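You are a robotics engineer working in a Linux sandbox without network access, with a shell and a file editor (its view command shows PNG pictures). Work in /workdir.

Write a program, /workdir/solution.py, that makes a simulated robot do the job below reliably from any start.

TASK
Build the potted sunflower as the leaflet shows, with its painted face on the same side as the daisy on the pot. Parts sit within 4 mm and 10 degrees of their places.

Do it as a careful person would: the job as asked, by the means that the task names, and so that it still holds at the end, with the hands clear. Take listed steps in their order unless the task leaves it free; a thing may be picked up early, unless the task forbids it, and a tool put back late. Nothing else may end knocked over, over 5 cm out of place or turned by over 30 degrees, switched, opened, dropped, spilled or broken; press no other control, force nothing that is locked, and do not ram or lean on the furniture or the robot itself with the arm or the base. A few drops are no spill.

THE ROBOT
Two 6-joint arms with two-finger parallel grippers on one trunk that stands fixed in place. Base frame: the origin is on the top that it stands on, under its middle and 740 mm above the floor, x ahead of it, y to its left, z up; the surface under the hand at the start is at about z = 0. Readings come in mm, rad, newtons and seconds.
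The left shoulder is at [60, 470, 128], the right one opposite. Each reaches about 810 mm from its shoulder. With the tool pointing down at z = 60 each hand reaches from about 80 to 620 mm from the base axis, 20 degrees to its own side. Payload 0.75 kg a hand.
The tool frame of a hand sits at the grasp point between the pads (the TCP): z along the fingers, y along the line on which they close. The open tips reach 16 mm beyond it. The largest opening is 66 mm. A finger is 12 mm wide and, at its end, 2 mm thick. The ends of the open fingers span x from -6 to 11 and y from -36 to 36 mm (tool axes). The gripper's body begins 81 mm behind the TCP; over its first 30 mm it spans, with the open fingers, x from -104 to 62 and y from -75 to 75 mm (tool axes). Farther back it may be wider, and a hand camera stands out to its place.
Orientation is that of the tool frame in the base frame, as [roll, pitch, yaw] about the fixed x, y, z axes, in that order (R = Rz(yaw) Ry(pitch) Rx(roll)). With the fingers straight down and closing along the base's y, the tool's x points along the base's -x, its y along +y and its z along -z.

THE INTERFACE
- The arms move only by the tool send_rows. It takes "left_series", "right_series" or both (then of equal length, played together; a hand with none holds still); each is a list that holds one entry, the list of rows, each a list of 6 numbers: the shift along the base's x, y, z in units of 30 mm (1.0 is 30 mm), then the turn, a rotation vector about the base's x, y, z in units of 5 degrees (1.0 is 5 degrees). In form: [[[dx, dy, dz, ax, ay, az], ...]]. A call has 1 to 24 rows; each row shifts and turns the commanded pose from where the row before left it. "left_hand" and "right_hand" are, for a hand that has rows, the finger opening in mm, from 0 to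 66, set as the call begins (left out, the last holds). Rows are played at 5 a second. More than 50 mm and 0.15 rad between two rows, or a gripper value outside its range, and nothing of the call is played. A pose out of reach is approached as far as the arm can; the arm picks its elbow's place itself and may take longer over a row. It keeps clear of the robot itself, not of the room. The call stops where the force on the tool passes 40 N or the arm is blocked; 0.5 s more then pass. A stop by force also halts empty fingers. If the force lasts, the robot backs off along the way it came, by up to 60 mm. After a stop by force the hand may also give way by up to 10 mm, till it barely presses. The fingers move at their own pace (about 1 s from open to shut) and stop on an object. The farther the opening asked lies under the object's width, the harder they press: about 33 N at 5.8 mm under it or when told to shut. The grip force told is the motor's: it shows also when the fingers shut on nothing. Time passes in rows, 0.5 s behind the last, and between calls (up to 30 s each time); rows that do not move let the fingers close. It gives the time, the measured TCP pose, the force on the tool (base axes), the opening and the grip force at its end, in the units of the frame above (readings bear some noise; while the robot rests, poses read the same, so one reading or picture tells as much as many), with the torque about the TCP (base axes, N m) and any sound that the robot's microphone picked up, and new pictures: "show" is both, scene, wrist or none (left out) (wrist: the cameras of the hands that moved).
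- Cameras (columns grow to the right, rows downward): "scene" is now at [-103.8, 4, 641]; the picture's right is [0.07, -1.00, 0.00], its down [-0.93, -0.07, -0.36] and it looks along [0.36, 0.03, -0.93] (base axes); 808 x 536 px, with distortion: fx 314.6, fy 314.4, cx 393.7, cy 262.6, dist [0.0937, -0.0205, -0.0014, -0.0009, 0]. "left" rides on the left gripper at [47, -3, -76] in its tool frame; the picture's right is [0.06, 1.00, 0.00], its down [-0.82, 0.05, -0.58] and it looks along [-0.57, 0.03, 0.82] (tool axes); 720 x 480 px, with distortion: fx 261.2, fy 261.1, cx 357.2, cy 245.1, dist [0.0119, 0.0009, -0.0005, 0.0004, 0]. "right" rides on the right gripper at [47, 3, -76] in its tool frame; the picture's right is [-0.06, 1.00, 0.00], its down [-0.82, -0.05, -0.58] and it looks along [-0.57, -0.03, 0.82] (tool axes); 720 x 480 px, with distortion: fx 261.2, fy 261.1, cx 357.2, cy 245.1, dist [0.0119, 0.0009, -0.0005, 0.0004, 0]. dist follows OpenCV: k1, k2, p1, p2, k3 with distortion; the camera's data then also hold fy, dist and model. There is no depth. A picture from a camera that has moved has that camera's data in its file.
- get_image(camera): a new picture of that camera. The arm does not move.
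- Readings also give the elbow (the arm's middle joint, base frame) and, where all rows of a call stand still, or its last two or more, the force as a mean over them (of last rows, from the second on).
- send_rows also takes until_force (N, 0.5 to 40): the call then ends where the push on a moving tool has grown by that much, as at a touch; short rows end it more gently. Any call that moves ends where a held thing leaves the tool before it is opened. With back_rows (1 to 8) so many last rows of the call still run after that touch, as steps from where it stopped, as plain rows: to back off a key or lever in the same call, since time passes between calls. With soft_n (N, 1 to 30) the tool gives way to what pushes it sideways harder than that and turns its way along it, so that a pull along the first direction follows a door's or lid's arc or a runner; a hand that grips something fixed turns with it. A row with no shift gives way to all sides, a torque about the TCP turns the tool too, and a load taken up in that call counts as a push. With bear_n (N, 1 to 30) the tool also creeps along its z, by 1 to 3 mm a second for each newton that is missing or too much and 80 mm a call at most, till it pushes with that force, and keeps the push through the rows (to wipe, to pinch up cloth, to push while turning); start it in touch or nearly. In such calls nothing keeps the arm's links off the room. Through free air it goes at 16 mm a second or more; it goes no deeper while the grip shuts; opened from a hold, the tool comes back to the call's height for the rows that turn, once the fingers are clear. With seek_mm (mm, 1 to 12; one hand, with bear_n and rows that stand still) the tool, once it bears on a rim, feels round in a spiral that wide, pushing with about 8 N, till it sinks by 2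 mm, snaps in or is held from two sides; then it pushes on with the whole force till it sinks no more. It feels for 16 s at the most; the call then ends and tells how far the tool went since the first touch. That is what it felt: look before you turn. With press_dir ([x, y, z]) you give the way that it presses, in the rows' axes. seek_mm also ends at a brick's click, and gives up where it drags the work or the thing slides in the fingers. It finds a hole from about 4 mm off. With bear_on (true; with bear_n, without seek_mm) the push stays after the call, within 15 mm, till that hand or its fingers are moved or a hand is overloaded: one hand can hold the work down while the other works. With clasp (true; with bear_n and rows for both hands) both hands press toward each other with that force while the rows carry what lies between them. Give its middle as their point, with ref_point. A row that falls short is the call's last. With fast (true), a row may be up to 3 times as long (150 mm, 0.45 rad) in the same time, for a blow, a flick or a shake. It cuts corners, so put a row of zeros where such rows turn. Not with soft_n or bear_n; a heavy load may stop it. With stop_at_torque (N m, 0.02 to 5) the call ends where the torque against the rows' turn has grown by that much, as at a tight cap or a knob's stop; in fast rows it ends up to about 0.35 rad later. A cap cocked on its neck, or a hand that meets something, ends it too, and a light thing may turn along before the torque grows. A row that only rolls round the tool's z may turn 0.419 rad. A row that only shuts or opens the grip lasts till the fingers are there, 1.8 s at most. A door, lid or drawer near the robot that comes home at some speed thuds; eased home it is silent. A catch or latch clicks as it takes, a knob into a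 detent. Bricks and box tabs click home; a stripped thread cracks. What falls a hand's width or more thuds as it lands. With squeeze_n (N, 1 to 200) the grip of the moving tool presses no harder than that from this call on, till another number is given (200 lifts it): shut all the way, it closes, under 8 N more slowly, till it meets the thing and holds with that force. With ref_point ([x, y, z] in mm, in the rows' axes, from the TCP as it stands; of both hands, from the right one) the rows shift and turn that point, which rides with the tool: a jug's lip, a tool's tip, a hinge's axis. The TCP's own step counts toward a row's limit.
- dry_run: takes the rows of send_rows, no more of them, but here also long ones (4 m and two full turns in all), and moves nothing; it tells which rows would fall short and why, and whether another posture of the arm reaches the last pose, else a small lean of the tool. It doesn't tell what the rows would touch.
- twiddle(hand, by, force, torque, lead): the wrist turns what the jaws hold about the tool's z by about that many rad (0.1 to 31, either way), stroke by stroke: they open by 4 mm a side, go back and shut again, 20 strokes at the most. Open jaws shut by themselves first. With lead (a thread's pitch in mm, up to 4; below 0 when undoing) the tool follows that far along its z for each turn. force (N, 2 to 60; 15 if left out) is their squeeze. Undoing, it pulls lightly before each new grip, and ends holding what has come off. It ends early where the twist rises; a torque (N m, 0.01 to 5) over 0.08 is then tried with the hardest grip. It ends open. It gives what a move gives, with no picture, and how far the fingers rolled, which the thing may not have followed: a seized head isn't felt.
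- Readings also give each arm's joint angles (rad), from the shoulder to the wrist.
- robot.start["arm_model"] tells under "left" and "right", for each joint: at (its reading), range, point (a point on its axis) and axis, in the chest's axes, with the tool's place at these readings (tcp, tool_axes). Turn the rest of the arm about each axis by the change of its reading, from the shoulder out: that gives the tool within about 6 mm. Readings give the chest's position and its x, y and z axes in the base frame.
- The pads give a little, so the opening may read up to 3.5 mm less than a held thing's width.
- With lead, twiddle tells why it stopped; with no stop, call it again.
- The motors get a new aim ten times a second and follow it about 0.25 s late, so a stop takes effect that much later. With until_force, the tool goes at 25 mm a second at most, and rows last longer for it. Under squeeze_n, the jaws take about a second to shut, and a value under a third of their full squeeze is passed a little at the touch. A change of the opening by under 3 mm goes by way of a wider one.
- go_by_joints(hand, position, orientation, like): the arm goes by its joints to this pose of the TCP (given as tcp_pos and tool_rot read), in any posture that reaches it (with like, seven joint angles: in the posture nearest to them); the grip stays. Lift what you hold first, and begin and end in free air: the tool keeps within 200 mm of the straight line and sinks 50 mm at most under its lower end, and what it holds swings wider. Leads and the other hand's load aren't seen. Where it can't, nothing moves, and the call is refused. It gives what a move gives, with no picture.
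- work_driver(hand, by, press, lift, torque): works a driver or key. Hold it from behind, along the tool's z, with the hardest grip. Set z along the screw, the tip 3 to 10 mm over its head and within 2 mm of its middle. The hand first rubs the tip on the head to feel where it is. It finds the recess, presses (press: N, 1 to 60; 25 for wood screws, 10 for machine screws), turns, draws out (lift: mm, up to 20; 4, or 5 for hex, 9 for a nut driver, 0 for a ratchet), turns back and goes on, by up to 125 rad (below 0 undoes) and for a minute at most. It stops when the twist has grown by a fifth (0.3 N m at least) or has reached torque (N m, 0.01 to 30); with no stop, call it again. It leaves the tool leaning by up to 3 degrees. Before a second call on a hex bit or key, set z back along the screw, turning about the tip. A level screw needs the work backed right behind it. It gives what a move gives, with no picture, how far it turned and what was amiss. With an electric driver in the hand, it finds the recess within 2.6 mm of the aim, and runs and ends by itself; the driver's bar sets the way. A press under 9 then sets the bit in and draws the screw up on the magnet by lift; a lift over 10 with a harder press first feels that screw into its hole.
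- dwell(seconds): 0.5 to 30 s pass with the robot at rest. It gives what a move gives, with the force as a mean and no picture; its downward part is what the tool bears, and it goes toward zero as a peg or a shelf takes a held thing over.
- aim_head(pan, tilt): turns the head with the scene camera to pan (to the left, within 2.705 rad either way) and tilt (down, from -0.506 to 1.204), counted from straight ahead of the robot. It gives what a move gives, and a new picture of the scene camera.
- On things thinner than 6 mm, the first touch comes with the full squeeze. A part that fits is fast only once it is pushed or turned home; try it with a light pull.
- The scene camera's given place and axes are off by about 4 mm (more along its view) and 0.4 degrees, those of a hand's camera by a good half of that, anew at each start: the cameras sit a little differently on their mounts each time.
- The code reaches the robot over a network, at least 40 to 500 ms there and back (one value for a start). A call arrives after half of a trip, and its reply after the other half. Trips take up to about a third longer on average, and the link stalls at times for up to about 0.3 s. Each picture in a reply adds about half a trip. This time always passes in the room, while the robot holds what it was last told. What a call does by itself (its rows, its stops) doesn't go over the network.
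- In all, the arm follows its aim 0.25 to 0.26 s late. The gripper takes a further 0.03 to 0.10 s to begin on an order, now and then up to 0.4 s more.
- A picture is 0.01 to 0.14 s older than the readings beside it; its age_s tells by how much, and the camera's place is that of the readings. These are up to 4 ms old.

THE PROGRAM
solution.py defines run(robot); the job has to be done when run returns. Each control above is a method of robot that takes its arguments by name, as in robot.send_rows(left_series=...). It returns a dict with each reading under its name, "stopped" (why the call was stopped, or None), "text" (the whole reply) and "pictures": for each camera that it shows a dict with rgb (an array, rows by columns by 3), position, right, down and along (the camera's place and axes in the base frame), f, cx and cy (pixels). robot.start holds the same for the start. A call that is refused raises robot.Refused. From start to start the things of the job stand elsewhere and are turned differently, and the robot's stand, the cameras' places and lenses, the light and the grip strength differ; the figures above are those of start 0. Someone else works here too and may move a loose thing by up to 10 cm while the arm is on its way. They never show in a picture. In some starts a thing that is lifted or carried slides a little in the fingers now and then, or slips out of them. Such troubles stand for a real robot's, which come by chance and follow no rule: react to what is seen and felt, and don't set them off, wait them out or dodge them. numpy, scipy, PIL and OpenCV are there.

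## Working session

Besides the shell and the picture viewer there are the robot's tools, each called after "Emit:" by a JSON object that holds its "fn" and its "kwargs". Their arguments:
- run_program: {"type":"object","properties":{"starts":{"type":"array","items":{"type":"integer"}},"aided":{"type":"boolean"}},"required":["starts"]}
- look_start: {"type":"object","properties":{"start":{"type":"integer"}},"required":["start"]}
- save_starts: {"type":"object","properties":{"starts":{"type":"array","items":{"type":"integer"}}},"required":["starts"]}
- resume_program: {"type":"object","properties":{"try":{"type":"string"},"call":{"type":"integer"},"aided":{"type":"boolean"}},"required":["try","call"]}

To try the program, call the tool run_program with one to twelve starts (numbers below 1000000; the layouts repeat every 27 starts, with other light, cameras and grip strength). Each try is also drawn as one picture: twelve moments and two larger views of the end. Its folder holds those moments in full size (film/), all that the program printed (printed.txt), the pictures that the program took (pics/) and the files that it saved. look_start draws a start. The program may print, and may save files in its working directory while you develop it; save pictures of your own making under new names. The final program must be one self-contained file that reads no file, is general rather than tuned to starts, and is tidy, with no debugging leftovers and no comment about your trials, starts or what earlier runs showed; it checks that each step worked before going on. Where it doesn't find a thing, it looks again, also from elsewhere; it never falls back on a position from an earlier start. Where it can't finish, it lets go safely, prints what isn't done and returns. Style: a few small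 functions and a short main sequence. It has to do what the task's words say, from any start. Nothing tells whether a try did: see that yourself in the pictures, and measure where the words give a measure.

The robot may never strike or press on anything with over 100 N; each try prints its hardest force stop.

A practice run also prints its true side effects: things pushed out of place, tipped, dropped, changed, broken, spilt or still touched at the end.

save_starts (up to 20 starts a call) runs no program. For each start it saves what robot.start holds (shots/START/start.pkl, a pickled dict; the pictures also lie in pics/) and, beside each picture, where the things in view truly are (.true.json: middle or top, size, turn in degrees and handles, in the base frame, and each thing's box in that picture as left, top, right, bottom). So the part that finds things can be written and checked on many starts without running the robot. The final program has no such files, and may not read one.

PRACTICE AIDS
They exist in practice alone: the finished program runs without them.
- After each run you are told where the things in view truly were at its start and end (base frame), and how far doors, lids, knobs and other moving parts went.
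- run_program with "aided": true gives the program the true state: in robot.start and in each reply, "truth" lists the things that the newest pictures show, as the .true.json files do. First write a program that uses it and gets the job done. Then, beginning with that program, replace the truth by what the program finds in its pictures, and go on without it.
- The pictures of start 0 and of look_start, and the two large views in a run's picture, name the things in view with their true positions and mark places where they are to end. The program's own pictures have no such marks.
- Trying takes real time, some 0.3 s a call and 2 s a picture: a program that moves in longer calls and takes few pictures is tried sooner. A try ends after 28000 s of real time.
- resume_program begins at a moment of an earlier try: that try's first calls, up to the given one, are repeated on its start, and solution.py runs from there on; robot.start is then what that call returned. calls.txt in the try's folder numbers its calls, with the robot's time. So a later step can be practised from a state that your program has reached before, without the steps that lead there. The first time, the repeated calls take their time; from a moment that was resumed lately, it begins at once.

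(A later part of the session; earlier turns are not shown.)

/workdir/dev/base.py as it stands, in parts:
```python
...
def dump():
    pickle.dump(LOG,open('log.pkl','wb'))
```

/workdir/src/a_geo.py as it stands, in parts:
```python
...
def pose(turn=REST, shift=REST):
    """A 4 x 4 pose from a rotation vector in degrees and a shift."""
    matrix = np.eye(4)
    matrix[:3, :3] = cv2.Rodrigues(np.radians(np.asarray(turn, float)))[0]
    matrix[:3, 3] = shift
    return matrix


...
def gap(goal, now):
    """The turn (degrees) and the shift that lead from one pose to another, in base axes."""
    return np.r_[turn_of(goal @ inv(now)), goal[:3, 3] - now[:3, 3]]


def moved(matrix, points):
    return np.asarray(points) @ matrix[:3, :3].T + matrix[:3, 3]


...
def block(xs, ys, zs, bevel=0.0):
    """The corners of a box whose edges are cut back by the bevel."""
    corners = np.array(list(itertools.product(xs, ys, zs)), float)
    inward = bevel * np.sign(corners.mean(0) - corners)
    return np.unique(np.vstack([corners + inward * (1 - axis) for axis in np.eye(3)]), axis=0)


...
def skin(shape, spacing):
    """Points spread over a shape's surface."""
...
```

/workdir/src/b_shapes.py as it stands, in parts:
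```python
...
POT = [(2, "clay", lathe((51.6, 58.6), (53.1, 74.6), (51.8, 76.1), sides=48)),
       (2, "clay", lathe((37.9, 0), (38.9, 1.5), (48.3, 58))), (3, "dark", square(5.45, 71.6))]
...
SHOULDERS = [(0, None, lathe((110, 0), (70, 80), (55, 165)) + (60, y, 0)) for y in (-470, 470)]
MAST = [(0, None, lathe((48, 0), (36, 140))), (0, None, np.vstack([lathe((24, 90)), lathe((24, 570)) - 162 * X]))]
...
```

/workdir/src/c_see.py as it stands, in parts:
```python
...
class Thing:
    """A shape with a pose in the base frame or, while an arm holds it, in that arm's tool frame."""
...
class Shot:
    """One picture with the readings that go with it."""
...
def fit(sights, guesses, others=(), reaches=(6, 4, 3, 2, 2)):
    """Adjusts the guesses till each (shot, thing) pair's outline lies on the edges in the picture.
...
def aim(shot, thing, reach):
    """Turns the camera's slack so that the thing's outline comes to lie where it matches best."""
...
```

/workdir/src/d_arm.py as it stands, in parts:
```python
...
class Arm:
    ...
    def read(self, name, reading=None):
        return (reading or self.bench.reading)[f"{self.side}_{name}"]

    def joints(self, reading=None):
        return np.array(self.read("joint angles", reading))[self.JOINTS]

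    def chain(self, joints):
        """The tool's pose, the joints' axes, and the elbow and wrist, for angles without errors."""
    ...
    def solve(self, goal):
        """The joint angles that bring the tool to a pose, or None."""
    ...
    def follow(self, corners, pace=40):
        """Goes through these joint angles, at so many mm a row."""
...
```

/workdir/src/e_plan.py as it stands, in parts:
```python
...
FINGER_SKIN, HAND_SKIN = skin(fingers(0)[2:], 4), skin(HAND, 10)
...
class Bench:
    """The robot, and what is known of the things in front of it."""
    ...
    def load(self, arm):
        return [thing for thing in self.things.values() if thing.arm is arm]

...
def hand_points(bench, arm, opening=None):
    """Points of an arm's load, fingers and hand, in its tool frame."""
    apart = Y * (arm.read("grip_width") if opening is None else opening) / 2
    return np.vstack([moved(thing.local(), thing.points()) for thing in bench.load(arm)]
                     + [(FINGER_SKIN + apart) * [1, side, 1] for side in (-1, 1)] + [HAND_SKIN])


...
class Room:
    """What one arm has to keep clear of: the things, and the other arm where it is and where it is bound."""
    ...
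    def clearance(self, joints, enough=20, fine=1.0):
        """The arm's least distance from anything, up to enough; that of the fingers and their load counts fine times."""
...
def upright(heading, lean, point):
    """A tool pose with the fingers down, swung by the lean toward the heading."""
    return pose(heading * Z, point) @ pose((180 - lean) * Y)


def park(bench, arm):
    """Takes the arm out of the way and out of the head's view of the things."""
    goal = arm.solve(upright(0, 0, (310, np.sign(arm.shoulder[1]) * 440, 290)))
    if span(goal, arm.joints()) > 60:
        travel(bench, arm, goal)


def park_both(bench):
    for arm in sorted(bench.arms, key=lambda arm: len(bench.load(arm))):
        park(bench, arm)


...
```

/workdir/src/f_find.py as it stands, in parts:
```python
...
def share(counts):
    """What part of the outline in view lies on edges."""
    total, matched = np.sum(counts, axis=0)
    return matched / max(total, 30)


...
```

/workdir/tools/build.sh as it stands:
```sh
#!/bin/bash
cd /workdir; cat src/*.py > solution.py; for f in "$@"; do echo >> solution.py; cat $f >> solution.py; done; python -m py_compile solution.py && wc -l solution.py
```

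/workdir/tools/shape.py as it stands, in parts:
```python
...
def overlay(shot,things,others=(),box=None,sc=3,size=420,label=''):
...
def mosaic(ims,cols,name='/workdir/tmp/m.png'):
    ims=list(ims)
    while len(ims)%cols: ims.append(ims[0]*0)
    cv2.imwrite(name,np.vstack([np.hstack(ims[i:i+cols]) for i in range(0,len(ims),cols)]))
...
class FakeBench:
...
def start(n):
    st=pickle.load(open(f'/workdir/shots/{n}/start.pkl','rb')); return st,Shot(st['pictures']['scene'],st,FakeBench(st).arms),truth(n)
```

View /workdir/tmp/m.png

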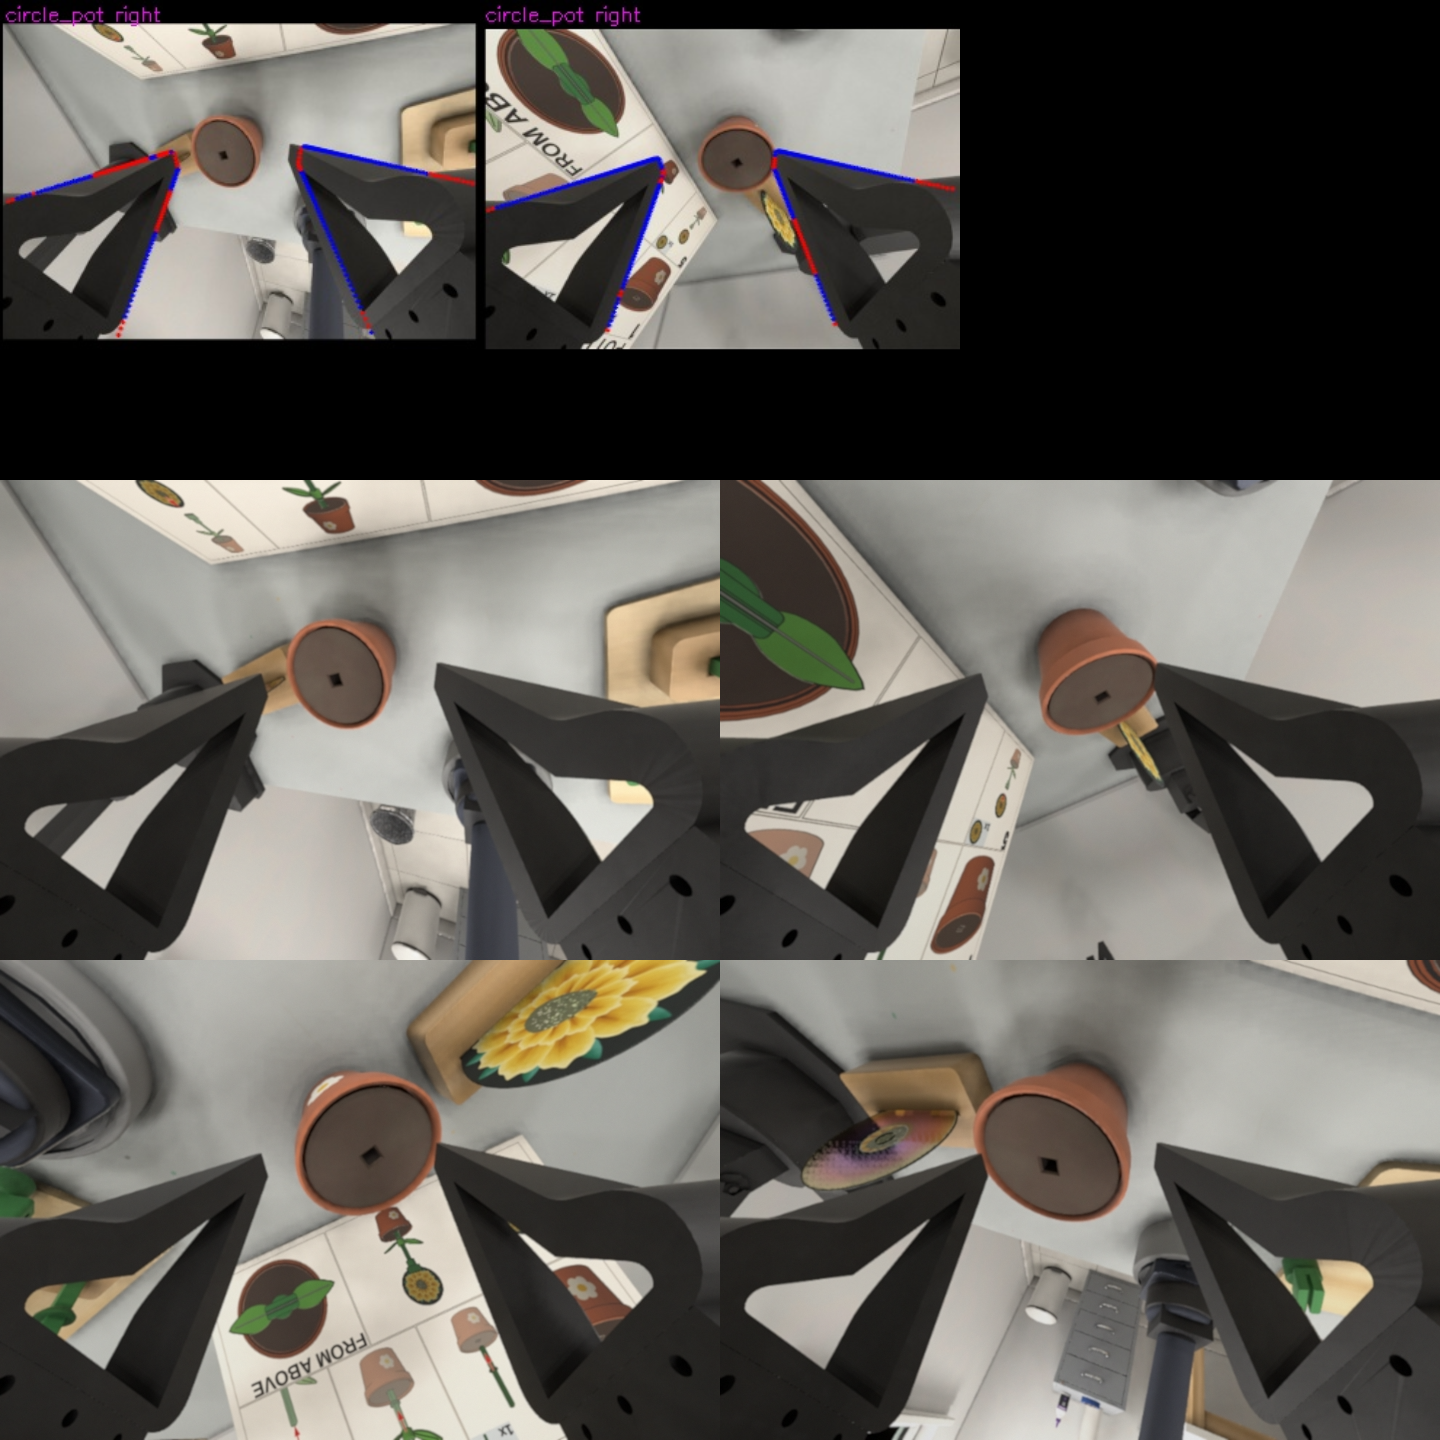

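```bash
cd /workdir; cat > tmp/t21.py <<'E'
exec(open('/workdir/tools/shape.py').read())
R=pickle.load(open('runs/014_start1/log.pkl','rb')); b=FakeBench(R[0]); arm=b.arms[1]
pot=Thing(POT,pose(shift=(139.3,128.5,0)))
sights=[];ims=[]
for c in range(50,73):
    r=R[c]
    if 'right' in (r.get('pictures') or {}):
        b.reading=r; shot=Shot(r['pictures']['right'],r,b.arms,arm)
        if not sights:
            sights.append((shot,shot.hands[1])); print(fit(sights,[arm.mount],reaches=(24,16,10,6,4,2)),arm.mount.value)
        s=aim(shot,pot,70); print(c,s,shot.slack.value)
        ims.append(overlay(shot,[pot],size=330,label=f'{c} {s:.2f}'))
        if s>.35:
            sights.append((shot,pot)); print('   ',fit(sights,arm.unknown,[pot],reaches=(6,3)).tolist(),arm.offsets.value,arm.mount.value)
mosaic(ims,4)
E
python3 tmp/t21.py
```

```text
[[252 163]] [ 0.39  0.84 -0.71 -1.69 -2.11  7.77]
53 0.34541700269792464 [ 4.61  1.68  0.63 -0.   -0.   -0.  ]
55 0.36461788491357733 [ 1.28 -3.85 -0.63  0.    0.    0.  ]
    [[252, 162], [177, 152]] [-0.72 -0.75  0.16 -2.12  2.32  0.89] [ 0.39  0.82 -0.7  -1.66 -2.11  7.77]
57 0.3476632317119741 [2.52 1.68 0.22 0.   0.   0.  ]
60 0.6663180759974888 [0.84 0.42 0.16 0.   0.   0.  ]
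    [[252, 163], [181, 154], [219, 194]] [-0.65  0.04 -0.91 -2.59  3.01  1.24] [ 0.37  0.94 -0.68 -1.83 -2.08  7.68]
63 0.3189929866323284 [ 3.27 -1.63 -0.55  0.    0.    0.  ]
66 0.7197965377416367 [0.42 0.42 0.05 0.   0.   0.  ]
    [[252, 162], [180, 148], [218, 190], [234, 205]] [-0.32 -0.09 -0.92 -3.1   2.98  2.43] [ 0.4   0.95 -0.67 -1.82 -2.12  7.8 ]
68 0.39650622784305156 [0.85 1.71 0.2  0.   0.   0.  ]
    [[258, 105], [180, 154], [222, 132], [234, 201], [235, 202]] [ 0.17 -0.4  -0.21 -3.54  1.99  3.24] [ 0.45  1.06 -0.62 -1.96 -1.52  6.69]
70 0.4729948043823242 [-0.84 -2.51 -0.33  0.    0.    0.  ]
    [[260, 54], [181, 161], [222, 165], [236, 204], [234, 203], [201, 177]] [ 0.1  -1.03  1.04 -3.3   0.92  3.45] [ 0.48  1.12 -0.6  -2.03 -1.31  6.33]
```

```bash
cd /workdir; cat > tmp/t22.py <<'E'
exec(open('/workdir/tools/shape.py').read())
import glob
for d in sorted(glob.glob('runs/014_start*'))+['runs/012_start21','runs/012_start13']:
    R=pickle.load(open(d+'/log.pkl','rb')); b=FakeBench(R[0])
    for k,arm in enumerate(b.arms):
        res={v:[] for v in(0,55,70,90)}; n=0
        for c,r in enumerate(R):
            if arm.side in (r.get('pictures') or {}) and r[arm.side+'_grip_width']>65 and n<14:
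                n+=1
                b.reading=r; shot=Shot(r['pictures'][arm.side],r,b.arms,arm); base=shot.tints['dark'].copy()
                for v in res:
                    arm.mount.value[:]=0; shot.slack.value[:]=0
                    shot.tints['dark']=np.minimum(base,-np.log(v+15)/.8).astype(np.float32)
                    cnt=fit([(shot,shot.hands[k])],[arm.mount],reaches=(24,16,10,6,4,2)); res[v].append(arm.mount.value.copy())
        med=np.median(np.vstack([np.array(x) for x in res.values()]),axis=0)
        print(d[5:],arm.side,med,' | '.join(f"{v}: bad {np.sum(norm(np.array(x)[:,3:]-med[3:],axis=1)>1.5)} max {norm(np.array(x)[:,3:]-med[3:],axis=1).max():.1f}" for v,x in res.items()),flush=True)
E
time python3 tmp/t22.py
```

```text
014_start0 left [-0.07  0.3  -0.    1.05  0.37 -3.66] 0: bad 0 max 1.1 | 55: bad 0 max 1.1 | 70: bad 0 max 1.1 | 90: bad 0 max 1.1
014_start0 right [ 0.15 -0.1  -0.    0.2   1.6   2.76] 0: bad 0 max 0.6 | 55: bad 0 max 0.6 | 70: bad 0 max 0.6 | 90: bad 0 max 0.6
014_start1 left [ 0.1   0.08 -0.19 -0.7   0.95 -2.15] 0: bad 0 max 0.7 | 55: bad 0 max 0.7 | 70: bad 0 max 0.7 | 90: bad 0 max 0.7
014_start1 right [ 0.14 -0.25  0.09  3.44  0.7  -1.15] 0: bad 3 max 10.9 | 55: bad 0 max 0.6 | 70: bad 0 max 0.6 | 90: bad 0 max 0.5
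014_start14 left [0.31 0.13 0.07 0.01 1.24 1.31] 0: bad 0 max 0.9 | 55: bad 0 max 0.9 | 70: bad 0 max 0.9 | 90: bad 0 max 0.9
014_start14 right [ 0.46 -0.27 -0.11  0.57  0.89 -0.38] 0: bad 0 max 0.7 | 55: bad 0 max 0.7 | 70: bad 0 max 0.7 | 90: bad 0 max 0.7
014_start17 left [ 0.39  0.24  0.14 -1.17  1.35 -5.28] 0: bad 4 max 11.1 | 55: bad 0 max 1.1 | 70: bad 0 max 1.1 | 90: bad 0 max 1.1
014_start17 right [ 0.16 -0.08  0.05  2.38 -0.08 -1.48] 0: bad 0 max 0.7 | 55: bad 0 max 0.7 | 70: bad 0 max 0.8 | 90: bad 0 max 0.9
014_start18 left [ 0.3   0.28 -0.    1.07  0.61  4.31] 0: bad 1 max 14.1 | 55: bad 1 max 14.1 | 70: bad 1 max 13.5 | 90: bad 1 max 15.5
014_start18 right [ 0.33 -0.18  0.09 -1.15 -0.07  0.34] 0: bad 0 max 0.7 | 55: bad 0 max 0.7 | 70: bad 0 max 0.7 | 90: bad 0 max 0.7
014_start20 left [0.16 0.49 0.05 1.42 0.86 0.39] 0: bad 0 max 1.1 | 55: bad 0 max 1.1 | 70: bad 0 max 1.1 | 90: bad 0 max 1.1
014_start20 right [ 0.31 -0.1  -0.2  -0.98  0.7   2.66] 0: bad 0 max 0.7 | 55: bad 0 max 0.7 | 70: bad 0 max 0.7 | 90: bad 0 max 0.7
014_start25 left [ 0.2   0.11 -0.26  2.19  3.7   4.  ] 0: bad 1 max 9.5 | 55: bad 0 max 1.1 | 70: bad 0 max 1.1 | 90: bad 0 max 1.1
014_start25 right [-0.18 -0.11  0.09  1.93  0.79  8.41] 0: bad 1 max 6.8 | 55: bad 1 max 6.9 | 70: bad 1 max 6.8 | 90: bad 1 max 6.6
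014_start5 left [ 0.01  0.18  0.15  0.99 -1.1  -1.02] 0: bad 0 max 1.0 | 55: bad 1 max 5.6 | 70: bad 1 max 5.6 | 90: bad 2 max 6.2
014_start5 right [ 0.06 -0.47 -0.08  1.31  0.54 -2.39] 0: bad 0 max 0.7 | 55: bad 0 max 0.7 | 70: bad 0 max 0.7 | 90: bad 0 max 0.6
012_start21 left [-0.06  0.25 -0.16 -0.34 -2.   -0.46] 0: bad 0 max 1.1 | 55: bad 0 max 1.1 | 70: bad 0 max 1.1 | 90: bad 0 max 1.1
012_start21 right [ 0.14 -0.13  0.06 -1.64  1.74  5.03] 0: bad 1 max 3.1 | 55: bad 1 max 2.9 | 70: bad 1 max 3.0 | 90: bad 1 max 2.7
012_start13 left [ 0.1   0.26  0.23 -2.26 -1.24  0.86] 0: bad 1 max 11.2 | 55: bad 0 max 0.8 | 70: bad 0 max 0.8 | 90: bad 0 max 0.8
012_start13 right [ 0.16 -0.2  -0.05  0.44 -1.74 -2.17] 0: bad 0 max 0.6 | 55: bad 0 max 0.6 | 70: bad 0 max 0.6 | 90: bad 0 max 0.6
real	1m55.084s
user	1m52.079s
sys	0m1.582s
```

```bash
cd /workdir; cat > tmp/t22.py <<'E'
exec(open('/workdir/tools/shape.py').read())
import glob
cases=[('014_start1',1),('014_start17',0),('014_start18',0),('014_start25',0),('014_start25',1),('014_start5',0),('012_start21',1),('012_start13',0)]
for d,k in cases:
        R=pickle.load(open('runs/'+d+'/log.pkl','rb')); b=FakeBench(R[0]); arm=b.arms[k]
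        res=[]; n=0; sh=[]
        for c,r in enumerate(R):
            if arm.side in (r.get('pictures') or {}) and r[arm.side+'_grip_width']>65 and n<14:
                n+=1
                b.reading=r; shot=Shot(r['pictures'][arm.side],r,b.arms,arm); out=[]
                for st in 5*np.vstack([np.eye(6)[3:],-np.eye(6)[3:]]):
                    arm.mount.value[:]=st; shot.slack.value[:]=0
                    cnt=fit([(shot,shot.hands[k])],[arm.mount],reaches=(16,10,6,4,2)); out.append((cnt[0,1],arm.mount.value.copy(),share(cnt)))
                res.append(max(out,key=first)[1]); sh.append(max(out,key=first)[2])
        med=np.median(res,axis=0)
        print(d,arm.side,med,norm(np.array(res)[:,3:]-med[3:],axis=1).round(1),np.round(sh,2),flush=True)
E
time python3 tmp/t22.py
```

```text
014_start1 right [ 0.13 -0.26  0.09  3.46  0.69 -1.18] [0.1 0.4 0.2 0.4 0.6 0.4 0.3 0.4 0.2 0.1 0.4 0.3 0.2 0.4] [0.93 0.61 0.82 0.94 0.79 0.8  0.81 0.85 0.86 0.85 0.76 0.88 0.89 0.76]
014_start17 left [ 0.39  0.26  0.14 -1.44  1.37 -5.34] [1.  0.6 0.7 0.7 0.6 0.8 0.8 0.7 0.5 0.6 0.5 0.9 0.7 0.4] [0.93 0.78 0.87 0.88 0.87 0.76 0.77 0.78 0.84 0.94 0.85 0.84 0.83 0.83]
014_start18 left [0.28 0.29 0.01 1.09 0.61 4.35] [0.7 0.6 0.4 0.5 0.2 0.7 0.9 0.3 0.5 0.7 0.5 0.4 0.6 0.5] [0.8  0.84 0.89 0.84 0.66 0.86 0.79 0.89 0.83 0.93 0.73 0.9  0.92 0.91]
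014_start25 left [ 0.2   0.11 -0.26  2.19  3.7   4.09] [0.3 0.7 1.1 0.8 0.7 1.1 0.6 0.4 1.1 0.3 1.  0.3 0.3 0.2] [0.81 0.91 0.82 0.85 0.92 0.8  0.79 0.84 0.85 0.91 0.72 0.9  0.9  0.89]
014_start25 right [-0.17 -0.11  0.1   1.92  0.79  8.41] [0.3 0.1 0.8 0.3 0.7 0.5 0.4 0.5 0.4 0.4 0.5 6.9 0.8 0.4] [0.98 0.87 0.8  0.98 0.9  0.73 0.95 0.97 0.94 0.73 0.98 0.73 0.82 0.89]
014_start5 left [ 0.01  0.17  0.15  1.08 -1.18 -1.02] [0.7 0.5 0.7 0.8 0.5 0.5 0.4 0.7 1.  0.6 0.6 1.  0.7 0.8] [0.86 0.75 0.86 0.8  0.87 0.84 0.77 0.78 0.81 0.92 0.83 0.85 0.86 0.85]
012_start21 right [ 0.14 -0.13  0.06 -1.64  1.74  5.04] [0.4 0.5 0.1 0.4 0.2 0.3 0.5 0.1 0.5 0.7 3.1 0.2 0.5 0.5] [0.97 0.63 0.96 0.89 0.94 0.77 0.96 0.95 0.97 0.9  0.62 0.87 0.91 0.97]
012_start13 left [ 0.11  0.25  0.23 -2.4  -1.24  0.83] [0.6 0.4 0.6 0.6 0.6 0.5 0.3 0.6 0.5 0.4 0.3 0.5 0.7 0.5] [0.88 0.75 0.82 0.92 0.77 0.86 0.9  0.89 0.81 0.93 0.75 0.85 0.85 0.8 ]
real	0m59.511s
user	0m58.347s
sys	0m0.944s
```

```bash
cd /workdir; cp -r src tmp/src_v13; cat > dev/e5.py <<'E'
import pickle
def run(robot):
    bench=Bench(robot); park_both(bench); out=[]; rng=np.random.default_rng(1)
    tree=cKDTree(skin(MAST+SHOULDERS,6))
    for arm in (bench.right,bench.left):
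        H=hand_points(bench,arm); n=0; s=np.sign(arm.shoulder[1])
        while n<(330 if arm is bench.right else 120):
            near=arm.shoulder*[1,1,0] if n%3 else np.zeros(3)
            a=rng.uniform(-180,180); r=rng.uniform(60,260)
            p=near+[r*np.cos(np.radians(a)),r*np.sin(np.radians(a)),rng.uniform(15,160 if n%3 else 350)]
            if p[0]<-100 or abs(p[1])>520: continue
            T=upright(rng.uniform(-180,180),rng.uniform(-60,60),p); q=arm.solve(T)
            if q is None: continue
            d=tree.query(moved(T,H))[0].min()
            if not 5<d<25: continue
            q0=arm.command; way=[q0+(q-q0)*f for f in np.r_[np.linspace(0,.7,9)[1:],np.linspace(.7,1,17)[1:]]]
            poses=[arm.chain(j)[0] for j in [q0]+way]
            rows=[(np.roll(gap(b,a),3)/[30,30,30,5,5,5]).tolist() for a,b in zip(poses,poses[1:])]
            try: t=robot.dry_run(**{arm.side+'_series':[rows]}); t=t['text'] if isinstance(t,dict) else t
            except robot.Refused as e: t='REFUSED '+str(e)
            out.append((arm.side,np.array(way),t)); n+=1
    pickle.dump((robot.start['arm_model'],out),open('dry.pkl','wb'))
    for o in out[:6]: print(o[2][:400])
E
tools/build.sh dev/e5.py
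```

```text
1215 solution.py
```

Emit:
{"fn": "run_program", "kwargs": {"starts": [17]}}

```text
start 17: the program ran to its end; ended at 209 s after 452 calls; force stops 0; side effects: none; picture: runs/015_start17/film.png
truly, at the start (base frame, mm): daisy pot middle [124.0, -6.0, 36.0], turned -85.0 degrees; square stem middle [130.0, -155.0, 86.0], turned -96.0 degrees; leaf pair middle [158.0, -345.0, 16.0], turned -14.0 degrees; disc clip middle [93.0, -205.0, 30.0], turned 55.0 degrees; sunflower disc middle [111.0, 247.0, 70.0], turned -111.0 degrees; sunflower disc holder middle [114.0, 246.0, 16.0], turned -111.0 degrees; brush box middle [220.0, -773.0, 10.0], turned 1.0 degrees
truly, at the end (base frame, mm): daisy pot middle [124.0, -6.0, 36.0], turned -85.0 degrees; square stem middle [130.0, -155.0, 86.0], turned -96.0 degrees; leaf pair middle [158.0, -345.0, 16.0], turned -14.0 degrees; disc clip middle [93.0, -205.0, 30.0], turned 55.0 degrees; sunflower disc middle [111.0, 247.0, 70.0], turned -111.0 degrees; sunflower disc holder middle [114.0, 246.0, 16.0], turned -111.0 degrees; flower parts board middle [75.0, -204.0, 20.0], turned -96.0 degrees; brush box middle [220.0, -773.0, 10.0], turned 1.0 degrees
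every row is in reach
right hand would fall short: row 24 (row 24: the arm would meet the robot's body; short by 7.0 mm and 0.052 rad; no clear posture reaches the last pose from here; it does with the tool turned by [-0.035, 0.227, -0.122] rad about the base axes)
right hand would fall short: row 20, 21, 22, 23, 24 (row 20: the arm would meet the robot's body; short by 4.0 mm and 0.017 rad; no clear posture reaches the last pose from here)
right hand would fall short: row 23, 24 (row 23: the arm would meet the robot's body; short by 16.0 mm and 0.087 rad; another posture of the arm reaches the last pose)
right hand would fall short: row 22, 23, 24 (row 22: the arm would meet the robot's body; short by 4.0 mm and 0.035 rad; no clear posture reaches the last pose from here; it does with the tool turned by [-0.052, -0.209, 0.14] rad about the base axes)
every row is in reach
```

```bash
cd /workdir; cat > tmp/t23.py <<'E'
exec(open('/workdir/tools/shape.py').read())
import re
_,out=pickle.load(open('runs/015_start17/dry.pkl','rb')); st,_,_=start(17); b=FakeBench(st)
TS,TM=cKDTree(skin(SHOULDERS,5)),cKDTree(skin(MAST,5))
H=np.vstack([HAND_SKIN,(FINGER_SKIN+33*Y),(FINGER_SKIN+33*Y)*[1,-1,1]])
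print(collections.Counter(re.sub(r'[-\d.]+','',(re.findall(r'\(row \d+: ([^;]*)',t) or [t])[0]) for _,_,t in out))
def info(arm,q):
    T,ax,el,wr=arm.chain(q); P=moved(T,H); ds=TS.query(P)[0]; dm=TM.query(P)[0]; du=cdist(P,np.linspace(arm.shoulder,el,30)).min(1)
    fa=np.linspace(el,wr,12)
    return ds.min(),dm.min(),du.min(),TM.query(fa)[0].min(),H[ds.argmin()],P[ds.argmin()]-arm.shoulder*[1,1,0],H[dm.argmin()],P[dm.argmin()]
S=[];M=[];ok=[]
for side,way,t in out:
    arm=b.arms[side=='right']; m=re.search(r'\(row (\d+): the arm would meet',t)
    if m:
        k=int(m[1])-1; i=info(arm,way[k]); j=info(arm,way[max(k-1,0)])
        (S if i[0]<i[1] else M).append((i,j,side,k,way[k]))
    elif 'every' in t: ok.append(info(arm,way[-1]))
print(len(S),len(M),len(ok))
print('ok: sh',np.sort([o[0] for o in ok if o[0]<o[1]]).round(0)); print('ok: mast',np.sort([o[1] for o in ok if o[0]>o[1]]).round(0))
print('fail sh',np.sort([s[0][0] for s in S]).round(0)); print('fail mast',np.sort([s[0][1] for s in M]).round(0))
for i,j,side,k,q in sorted(S,key=lambda s:-s[0][0])[:28]: print('S',side[0],k,f'{i[0]:.0f} prev {j[0]:.0f} mast {i[1]:.0f} upper {i[2]:.0f}',i[4].round(),i[5].round(),q.round(1))
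for i,j,side,k,q in sorted(M,key=lambda s:-s[0][1])[:20]: print('M',side[0],k,f'{i[1]:.0f} prev {j[1]:.0f} upper {i[2]:.0f} fore {i[3]:.0f}',i[6].round(),i[7].round(),q.round(1))
E
python3 tmp/t23.py
```

```text
Counter({'every row is in reach': 353, "the arm would meet the robot's body": 97})
82 15 353
ok: sh [ 4.  4.  4.  5.  5.  5.  5.  5.  5.  5.  6.  6.  6.  6.  6.  6.  6.  6.  6.  6.  6.  6.  7.  7.  7.  7.  7.  7.  8.  8.  8.  8.  8.  8.  8.  8.  8.  8.  8.  8.  8.  8.  9.  9.  9.  9.  9.  9.  9.
  9.  9.  9.  9.  9. 10. 10. 10. 10. 10. 10. 10. 10. 10. 11. 11. 11. 11. 11. 11. 11. 12. 12. 12. 12. 12. 12. 12. 13. 13. 13. 13. 13. 13. 13. 13. 13. 14. 14. 14. 14. 14. 14. 14. 14. 15. 15. 15. 15.
 15. 15. 15. 15. 15. 15. 15. 15. 15. 15. 16. 16. 16. 16. 16. 16. 16. 16. 16. 16. 17. 17. 17. 17. 17. 17. 17. 17. 18. 18. 18. 18. 18. 18. 18. 19. 19. 19. 19. 19. 19. 19. 19. 20. 20. 20. 20. 20. 20.
 20. 20. 20. 20. 20. 20. 20. 20. 21. 21. 21. 21. 21. 21. 21. 21. 21. 21. 21. 21. 21. 21. 21. 21. 21. 22. 22. 22. 22. 22. 22. 22. 22. 22. 22. 22. 22. 22. 22. 22. 22. 23. 23. 23. 23. 23. 23. 24. 24.
 24. 24. 24. 24. 24. 24. 24. 24. 24. 24. 24. 25. 25. 25. 25. 25. 25. 25. 25.]
ok: mast [ 4.  4.  5.  5.  5.  5.  6.  6.  6.  6.  6.  6.  7.  7.  7.  7.  7.  7.  7.  7.  7.  8.  8.  8.  8.  8.  9.  9.  9. 10. 10. 10. 10. 10. 10. 10. 10. 10. 10. 11. 11. 11. 11. 11. 11. 11. 12. 12. 12.
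 12. 12. 12. 12. 13. 13. 13. 13. 13. 13. 13. 13. 13. 13. 13. 13. 14. 14. 14. 14. 14. 14. 14. 14. 14. 15. 15. 15. 15. 15. 15. 15. 15. 15. 15. 15. 15. 15. 16. 16. 16. 16. 16. 17. 17. 17. 17. 17. 18.
 18. 18. 18. 18. 18. 18. 18. 18. 18. 18. 18. 19. 19. 19. 19. 19. 19. 20. 20. 20. 20. 21. 21. 21. 21. 22. 22. 22. 22. 23. 23. 23. 23. 23. 24. 24. 25. 25. 25. 25.]
fail sh [ 5.  6.  7.  7.  8.  9. 10. 10. 10. 10. 11. 14. 14. 15. 15. 15. 16. 16. 16. 17. 17. 17. 17. 17. 17. 17. 17. 17. 18. 18. 18. 18. 18. 19. 19. 20. 20. 20. 20. 20. 20. 20. 21. 21. 21. 21. 21. 21. 21.
 21. 22. 22. 22. 22. 23. 23. 23. 23. 23. 24. 24. 25. 25. 25. 25. 25. 26. 26. 26. 26. 26. 26. 26. 27. 27. 27. 27. 27. 28. 28. 28. 28.]
fail mast [ 0.  0.  1.  1.  1.  1.  1.  1.  1.  5.  8. 11. 15. 22. 23.]
S r 21 28 prev 32 mast 463 upper 95 [ 2. 36. 12.] [102. -46.  83.] [-0.8 -0.4  2.5  0.3  1.4 -2.5]
S r 19 28 prev 32 mast 169 upper 100 [ 11. -39.   5.] [-56. 106.  61.] [ 1.6 -0.2  2.5  0.4  1.3  0.5]
S r 19 28 prev 33 mast 392 upper 115 [ 9. 33. 16.] [107.  41.  75.] [ 0.1 -0.1  2.4 -0.   1.5 -0. ]
S r 18 28 prev 32 mast 304 upper 94 [-27.  66. -54.] [ 84.  44. 133.] [ 0.4 -0.4  2.5  0.2  1.2 -2.3]
S r 19 27 prev 32 mast 310 upper 99 [ -2. -35.  12.] [93. 71. 65.] [ 0.8 -0.3  2.5 -0.2  1.3  2.5]
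S r 21 27 prev 32 mast 480 upper 117 [  9. -33.  16.] [105. -47.  71.] [-0.5 -0.2  2.4  0.2  1.4  0.3]
S r 20 27 prev 31 mast 180 upper 93 [ 10. -36.  12.] [-23. 109.  80.] [ 1.8 -0.5  2.6  0.1  1.3  0.5]
S r 20 27 prev 31 mast 214 upper 97 [10. 36. 12.] [-48.  98.  88.] [ 2.  -0.5  2.5 -0.1  1.3 -0.5]
S r 21 27 prev 31 mast 305 upper 93 [ 33. -63. -55.] [ 75.  66. 113.] [ 0.6 -0.4  2.6  0.2  1.   0.9]
S l 19 26 prev 30 mast 483 upper 88 [ 16. -75. -78.] [-52.  63. 167.] [-1.9 -0.4  2.6 -0.6  1.4 -0.7]
S l 22 26 prev 31 mast 197 upper 91 [-14. -75. -78.] [-37. -82. 143.] [ 1.7 -0.4  2.6  0.3  1.1 -2.1]
S r 19 26 prev 31 mast 283 upper 109 [-28.  75. -78.] [102.  51.  69.] [ 0.9 -0.1  2.7 -0.9  1.  -0.5]
S r 21 26 prev 30 mast 284 upper 117 [  9. -33.  16.] [97. 50. 85.] [0.7 0.  2.3 0.  1.7 0. ]
S r 21 26 prev 31 mast 195 upper 96 [ 33.  63. -55.] [-44.  86. 121.] [ 2.  -0.4  2.6 -0.2  1.1 -0.7]
S r 21 26 prev 29 mast 140 upper 109 [  1. -42.  -0.] [-70.  95.  56.] [1.6 0.  2.5 0.5 1.4 0.3]
S l 20 26 prev 30 mast 142 upper 113 [  9. -33.  16.] [ -41. -102.   80.] [ 1.7 -0.1  2.4 -0.   1.6 -0. ]
S r 19 25 prev 29 mast 448 upper 89 [ 22. -66. -54.] [ 91. -27. 125.] [-0.8 -0.2  2.6  0.6  1.4  0.5]
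S r 18 25 prev 29 mast 189 upper 94 [-28.  75. -78.] [-26.  91. 125.] [ 1.9 -0.4  2.6  0.   0.9 -2. ]
S r 20 25 prev 29 mast 237 upper 110 [ -1. -33.  16.] [88. 81. 47.] [ 1.  -0.   2.4 -0.3  1.4  2.7]
S r 20 25 prev 28 mast 221 upper 78 [-1. 33. 16.] [51. 99. 72.] [ 1.1 -0.4  2.5  0.1  1.4 -2.7]
S r 20 25 prev 29 mast 487 upper 101 [ 20.  59. -40.] [ 94. -65.  64.] [-1.  -0.1  2.6  0.6  1.2 -2.5]
S r 23 24 prev 28 mast 190 upper 88 [ 33. -63. -55.] [-35.  78. 149.] [ 2.  -0.5  2.5  0.1  1.2  0.7]
S l 20 24 prev 27 mast 208 upper 87 [ 16. -50. -19.] [  -1. -101.  101.] [ 1.3 -0.4  2.6  0.4  1.3 -2.2]
S r 20 23 prev 27 mast 159 upper 102 [10. 36. 12.] [-82.  76.  69.] [ 1.9 -0.1  2.4  0.4  1.5 -2.6]
S r 21 23 prev 28 mast 180 upper 105 [ 14.  47. -12.] [-57. 112.  26.] [ 1.7 -0.1  2.6  0.5  1.1 -2.5]
S r 21 23 prev 27 mast 196 upper 90 [-10.  64. -51.] [ -1. 100. 100.] [ 1.3 -0.3  2.6  0.4  1.1 -2.3]
S r 19 23 prev 27 mast 335 upper 109 [-1. 33. 16.] [106.  52.  44.] [ 0.3 -0.1  2.4  0.2  1.3 -2.6]
S l 23 23 prev 27 mast 176 upper 117 [ 9. 33. 16.] [ 51. -95.  77.] [ 1.3 -0.   2.4  0.1  1.6  0.1]
M r 19 23 prev 34 upper 245 fore 36 [ -24.   42. -235.] [-28.  41. 244.] [ 1.7  0.9  0.8 -0.7  1.3 -1.6]
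M l 22 22 prev 32 upper 243 fore 40 [  48.    0. -235.] [-10. -38. 196.] [ 1.7  0.9  0.9 -0.6  0.7  0.8]
M r 20 15 prev 24 upper 242 fore 37 [  42.  -24. -235.] [-22.  35. 203.] [ 1.7  0.9  0.9 -1.   1.   1.4]
M r 12 11 prev 22 upper 214 fore 37 [  24.  -42. -235.] [-59.  30. 314.] [ 1.7  0.7  0.9 -0.7  1.8  1.6]
M r 22 8 prev 6 upper 239 fore 170 [ 10. -36.  12.] [ -7. -52.  45.] [ 2.2  0.4  2.  -1.   1.2 -0.8]
M r 23 5 prev 17 upper 240 fore 149 [-15. -50. -21.] [ 46. -10.  73.] [ 1.3  0.5  1.6  0.5  1.4 -2.3]
M l 22 1 prev 1 upper 241 fore 145 [12. 38.  2.] [-63.  23. 270.] [ 2.  -0.1  1.7 -0.6  1.1 -2.1]
M r 12 1 prev 1 upper 246 fore 25 [  27.   36. -198.] [-33.  19. 232.] [ 1.7  0.5  1.5 -0.9  1.3  1.6]
M r 15 1 prev 1 upper 239 fore 78 [-27. -54. -75.] [ -7.  12. 174.] [ 1.8  0.2  1.9 -1.2  0.8 -1. ]
M r 10 1 prev 2 upper 247 fore 92 [-92.  28. -91.] [ -2. -14. 156.] [ 1.6  0.3  1.6 -0.3  1.3 -0.9]
M r 15 1 prev 1 upper 228 fore 31 [ -28.   56. -113.] [-58. -24. 244.] [ 1.8  0.5  1.1 -0.3  1.7 -0.7]
M r 17 1 prev 1 upper 216 fore 53 [  8.  63. -75.] [-53. -16. 303.] [ 2.   0.2  1.3 -0.5  1.8  1.7]
M l 17 1 prev 0 upper 243 fore 90 [-13.  62. -75.] [ -7.  14. 170.] [ 1.7  0.2  1.8  0.2  1.2 -1.4]
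M r 15 0 prev 1 upper 241 fore 25 [  45.    5. -198.] [-21.  23. 175.] [ 1.7  0.7  1.3 -1.   1.   1.5]
M l 13 0 prev 1 upper 247 fore 21 [  24.  -42. -235.] [-78. -22. 292.] [ 1.7  0.5  1.4 -0.9  1.3  1.5]
```

```bash
cd /workdir; cat >> tmp/t23.py <<'E'
print('-----')
from scipy.optimize import minimize
Q=[];L=[]
for side,way,t in out:
    arm=b.arms[side=='right']; m=re.search(r'\(row (\d+): the arm would meet',t); k=int(m[1])-1 if m else 24
    for j in range(max(0,k-3),min(k+1,24)):
        T=arm.chain(way[j])[0]
        if norm(T[:2,3]-arm.shoulder[:2])<300 and info(arm,way[j])[1]>40:
            Q.append(inv(pose(np.degrees(way[j][0]*arm.signs[0])*Z,arm.shoulder*[1,1,0]))@T); L.append(j==k)
Q=np.array(Q);L=np.array(L); print(len(Q),L.sum())
P=np.einsum('nij,mj->nmi',Q[:,:3,:3],H)+Q[:,None,:3,3]
for x0 in(0,20,40):
  for z0,z1 in((0,128),(60,128),(80,80),(100,100),(128,128),(60,60),(40,100)):
    ax=np.c_[np.full(15,x0),np.zeros(15),np.linspace(z0,z1,15)]
    for nm,pts in(('skin',P),('axis',np.einsum('nij,mj->nmi',Q[:,:3,:3],np.outer(np.linspace(-100,0,11),Z))+Q[:,None,:3,3])):
        d=np.array([cdist(p,ax).min() for p in pts]); th=d[L].max(); print(x0,z0,z1,nm,'max fail',th.round(),'ok below',np.sum(d[~L]<th),'min ok',d[~L].min().round())
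E
python3 tmp/t23.py | sed -n '/-----/,$p'
```

```text
-----
971 82
0 0 128 skin max fail 119.0 ok below 854 min ok 59.0
0 0 128 axis max fail 195.0 ok below 874 min ok 78.0
0 60 128 skin max fail 119.0 ok below 848 min ok 59.0
0 60 128 axis max fail 195.0 ok below 874 min ok 78.0
0 80 80 skin max fail 119.0 ok below 788 min ok 84.0
0 80 80 axis max fail 200.0 ok below 871 min ok 99.0
0 100 100 skin max fail 121.0 ok below 847 min ok 78.0
0 100 100 axis max fail 197.0 ok below 872 min ok 90.0
0 128 128 skin max fail 133.0 ok below 874 min ok 59.0
0 128 128 axis max fail 195.0 ok below 872 min ok 78.0
0 60 60 skin max fail 119.0 ok below 597 min ok 90.0
0 60 60 axis max fail 206.0 ok below 868 min ok 104.0
0 40 100 skin max fail 119.0 ok below 848 min ok 78.0
0 40 100 axis max fail 197.0 ok below 872 min ok 90.0
20 0 128 skin max fail 99.0 ok below 851 min ok 50.0
20 0 128 axis max fail 175.0 ok below 873 min ok 59.0
20 60 128 skin max fail 99.0 ok below 843 min ok 50.0
20 60 128 axis max fail 175.0 ok below 873 min ok 59.0
20 80 80 skin max fail 99.0 ok below 716 min ok 65.0
20 80 80 axis max fail 181.0 ok below 867 min ok 79.0
20 100 100 skin max fail 102.0 ok below 852 min ok 59.0
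20 100 100 axis max fail 177.0 ok below 871 min ok 74.0
20 128 128 skin max fail 115.0 ok below 874 min ok 50.0
20 128 128 axis max fail 175.0 ok below 868 min ok 59.0
20 60 60 skin max fail 100.0 ok below 529 min ok 72.0
20 60 60 axis max fail 187.0 ok below 865 min ok 86.0
20 40 100 skin max fail 99.0 ok below 837 min ok 59.0
20 40 100 axis max fail 177.0 ok below 871 min ok 74.0
40 0 128 skin max fail 80.0 ok below 847 min ok 32.0
40 0 128 axis max fail 155.0 ok below 872 min ok 41.0
40 60 128 skin max fail 80.0 ok below 841 min ok 32.0
40 60 128 axis max fail 155.0 ok below 872 min ok 41.0
40 80 80 skin max fail 80.0 ok below 642 min ok 45.0
40 80 80 axis max fail 162.0 ok below 865 min ok 60.0
40 100 100 skin max fail 85.0 ok below 834 min ok 42.0
40 100 100 axis max fail 157.0 ok below 868 min ok 56.0
40 128 128 skin max fail 95.0 ok below 873 min ok 32.0
40 128 128 axis max fail 158.0 ok below 867 min ok 41.0
40 60 60 skin max fail 86.0 ok below 578 min ok 55.0
40 60 60 axis max fail 168.0 ok below 860 min ok 69.0
40 40 100 skin max fail 80.0 ok below 777 min ok 42.0
40 40 100 axis max fail 157.0 ok below 868 min ok 56.0
```

```bash
cd /workdir; cat >> tmp/t23.py <<'E'
print('=====')
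OK=P[~L].reshape(-1,3); F=P[L].reshape(-1,3)
def draw(fx,fy):
    im=np.full((700,700,3),255,np.uint8)
    for pts,col in((F,(0,0,255)),(OK,(200,200,200))):
        u,v=(fx(pts)*2.5).astype(int),(690-fy(pts)*2.5).astype(int); m=(u>=0)&(u<699)&(v>=0)&(v<699); im[v[m],u[m]]=col; im[v[m]+1,u[m]]=col; im[v[m],u[m]+1]=col
    for g in range(0,280,50): cv2.putText(im,str(g),(int(g*2.5),698),0,.4,(0,0,0)); cv2.putText(im,str(g),(0,int(690-g*2.5)),0,.4,(0,0,0))
    return im
a=draw(lambda p:norm(p[:,:2],axis=1),lambda p:p[:,2])
for r,z in((110,0),(70,80),(55,165)): cv2.circle(a,(int(r*2.5),int(690-z*2.5)),4,(255,0,0),-1)
OK=OK[OK[:,2]<130];F=F[F[:,2]<130]
c=draw(lambda p:p[:,0],lambda p:p[:,1]+140)
cv2.imwrite('tmp/m.png',np.hstack([a,c]))
E
python3 tmp/t23.py | sed -n '/=====/,$p'
```

```text
=====
```

View /workdir/tmp/m.png

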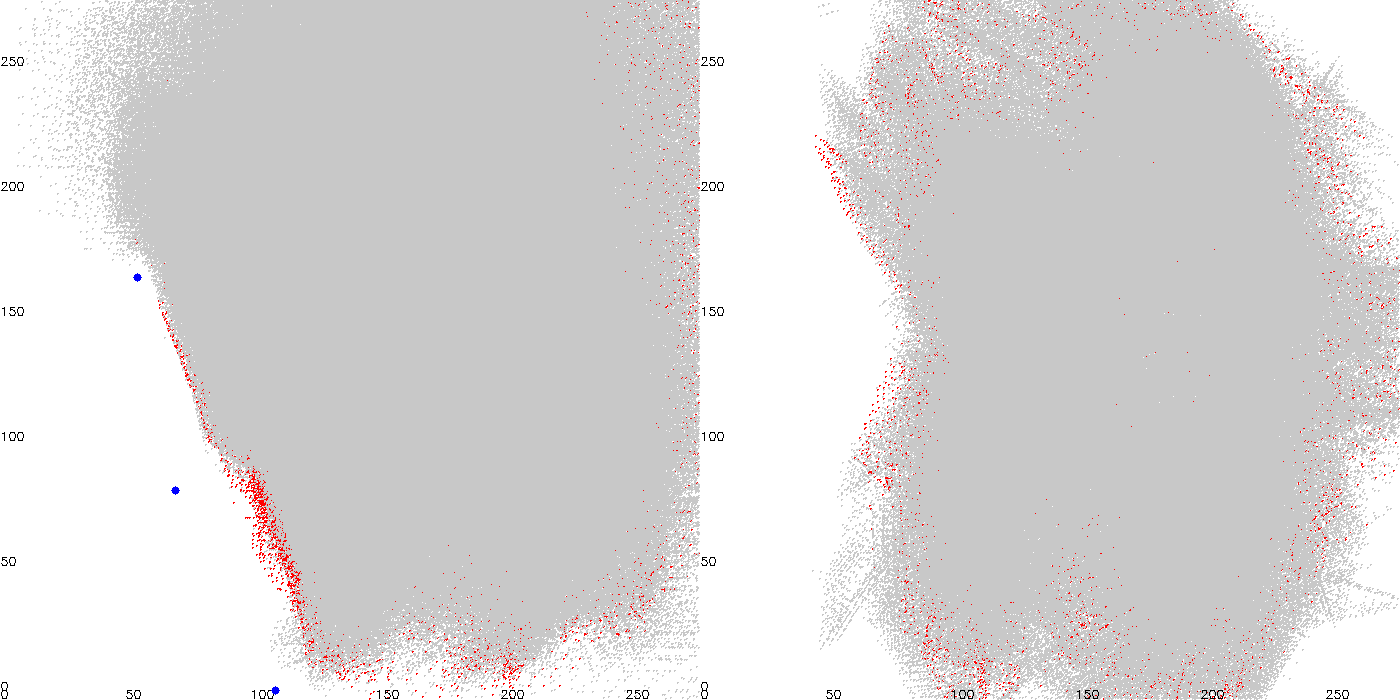

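```bash
cd /workdir; head -c 1500 runs/014_start0/calls.txt; echo; grep -h LAG runs/014*/log.txt | cut -c1-150 | head -40; grep -c LAG runs/014*/log.txt; grep -h "settle.*(2, [45])" runs/014*/log.txt | cut -c1-130 | awk '{print $9}' | sort | uniq -c
```

```text
1 1.3 s aim_head
2 6.4 s send_rows
3 8.1 s send_rows
4 9.3 s aim_head
5 20.7 s send_rows
6 22.8 s send_rows
7 23.7 s send_rows
8 27.6 s send_rows
9 28.5 s send_rows
10 34.7 s send_rows
11 36.2 s send_rows
12 37.1 s send_rows
13 43.7 s send_rows
14 49.2 s send_rows
15 51.1 s send_rows
16 52.0 s send_rows
17 58.4 s send_rows
18 63.9 s send_rows
19 66.0 s send_rows
20 66.9 s send_rows
21 73.3 s send_rows
22 75.6 s send_rows
23 76.5 s send_rows
24 81.8 s send_rows
25 82.7 s send_rows
26 87.1 s send_rows
27 88.0 s send_rows
28 94.4 s send_rows
29 96.7 s send_rows
30 100.8 s send_rows
31 101.7 s send_rows
32 106.3 s send_rows
33 107.2 s send_rows
34 113.3 s send_rows
35 114.8 s send_rows
36 115.7 s send_rows
37 121.3 s send_rows
38 122.2 s send_rows
39 128.4 s send_rows
40 130.1 s send_rows
41 131.0 s send_rows
42 135.1 s send_rows
43 136.0 s send_rows
44 142.0 s send_rows
45 142.9 s send_rows
46 146.9 s send_rows
47 147.8 s send_rows
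48 154.3 s send_rows
49 157.4 s send_rows
50 164.0 s aim_head
51 165.1 s send_rows
52 166.4 s aim_head
53 167.8 s aim_head
54 178.6 s send_rows
55 180.5 s send_rows
56 181.4 s send_rows
57 187.3 s send_rows
58 189.6 s send_rows
59 190.5 s send_rows
60 195.7 s send_rows
61 196.6 s send_rows
62 207.7 s send_rows
63 211.3 s send_rows
64 212.2 s send_rows
65 213.1 s send_rows
66 214.0 s send_rows
67 216.6 s send_rows
68 217.5 s send_rows
69 218.4 s send_rows
70 219.3 s send_rows
71 220.2 s send_rows
72 221.1 s send_rows
73 222.0 s send_rows
74 222.9 s sen
[192 498s]    LAG right [ -2.5   1.3   0.4   2.3  -3.7 -23.5] [139.8  60.4  98.8  18.  110.8 -34.6]
[193 499s]    LAG right [ -2.4   1.1   0.6   2.7  -2.5 -22.5] [139.8  60.2  92.9  17.6 115.9 -33.9]
[238 591s]    LAG right [ -2.6   1.2   0.7   5.    0.2 -23.5] [138.6  57.2  84.1  21.3 121.8 -36.1]
[289 657s]    LAG right [ -2.5   1.1   0.3   3.6  -4.8 -23.7] [138.8  56.9 114.3  22.2  93.  -38.2]
[290 658s]    LAG right [ -2.4   1.1   0.6   3.3  -3.5 -23.9] [138.8  55.3 110.3  22.2  97.2 -38.2]
[291 658s]    LAG right [ -2.7   1.1   0.8   3.5  -2.1 -24. ] [138.8  55.2 104.5  21.5 103.  -37. ]
[292 659s]    LAG right [ -2.7   1.1   0.8   3.6  -1.8 -24.5] [138.8  54.6 100.5  21.1 107.  -36.1]
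[293 660s]    LAG right [ -2.5   1.1   0.7   3.8  -1.1 -24.7] [138.8  54.5  95.8  20.8 111.2 -35.4]
[236 540s]    LAG right [ -2.7   0.3  -0.1   1.6   0.4 -22.1] [144.2  30.  129.7 -21.3 115.7  51.3]
runs/014_start0/log.txt:0
runs/014_start1/log.txt:8
runs/014_start14/log.txt:1
runs/014_start17/log.txt:0
runs/014_start18/log.txt:0
runs/014_start20/log.txt:0
runs/014_start25/log.txt:0
runs/014_start5/log.txt:0
      3 0
     38 1
     14 2
      5 3
      2 4
```

```bash
cd /workdir; cat > dev/e6.py <<'E'
import pickle
def run(robot):
    bench=Bench(robot); park_both(bench); out=[]; rng=np.random.default_rng(1)
    bench.things['box']=Thing([(0,None,block((0,600),(-400,400),(0,270)))],pose())
    for arm in (bench.right,bench.left):
        n=0; s=np.sign(arm.shoulder[1])
        for _ in range(3000):
            if n>=22: break
            T=upright(rng.uniform(-180,180),rng.uniform(0,80),(rng.uniform(50,400),s*rng.uniform(-100,400),rng.uniform(310,400))); q=arm.solve(T)
            if q is None: continue
            room=Room(bench,arm); q0=arm.joints()
            if min(room.clearance(j,30) for j in np.linspace(q0,q,25)[3:])<30: continue
            try: arm.follow([q])
            except Trouble as e: print(e); continue
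            out.append((arm.side,q0,arm.command,arm.joints(),arm.read('force'))); n+=1
        del bench.things['box']; park(bench,arm); bench.things['box']=Thing([(0,None,block((0,600),(-400,400),(0,270)))],pose())
    pickle.dump(out,open('lag.pkl','wb')); print(len(out))
E
tools/build.sh dev/e6.py
```

```text
1209 solution.py
```

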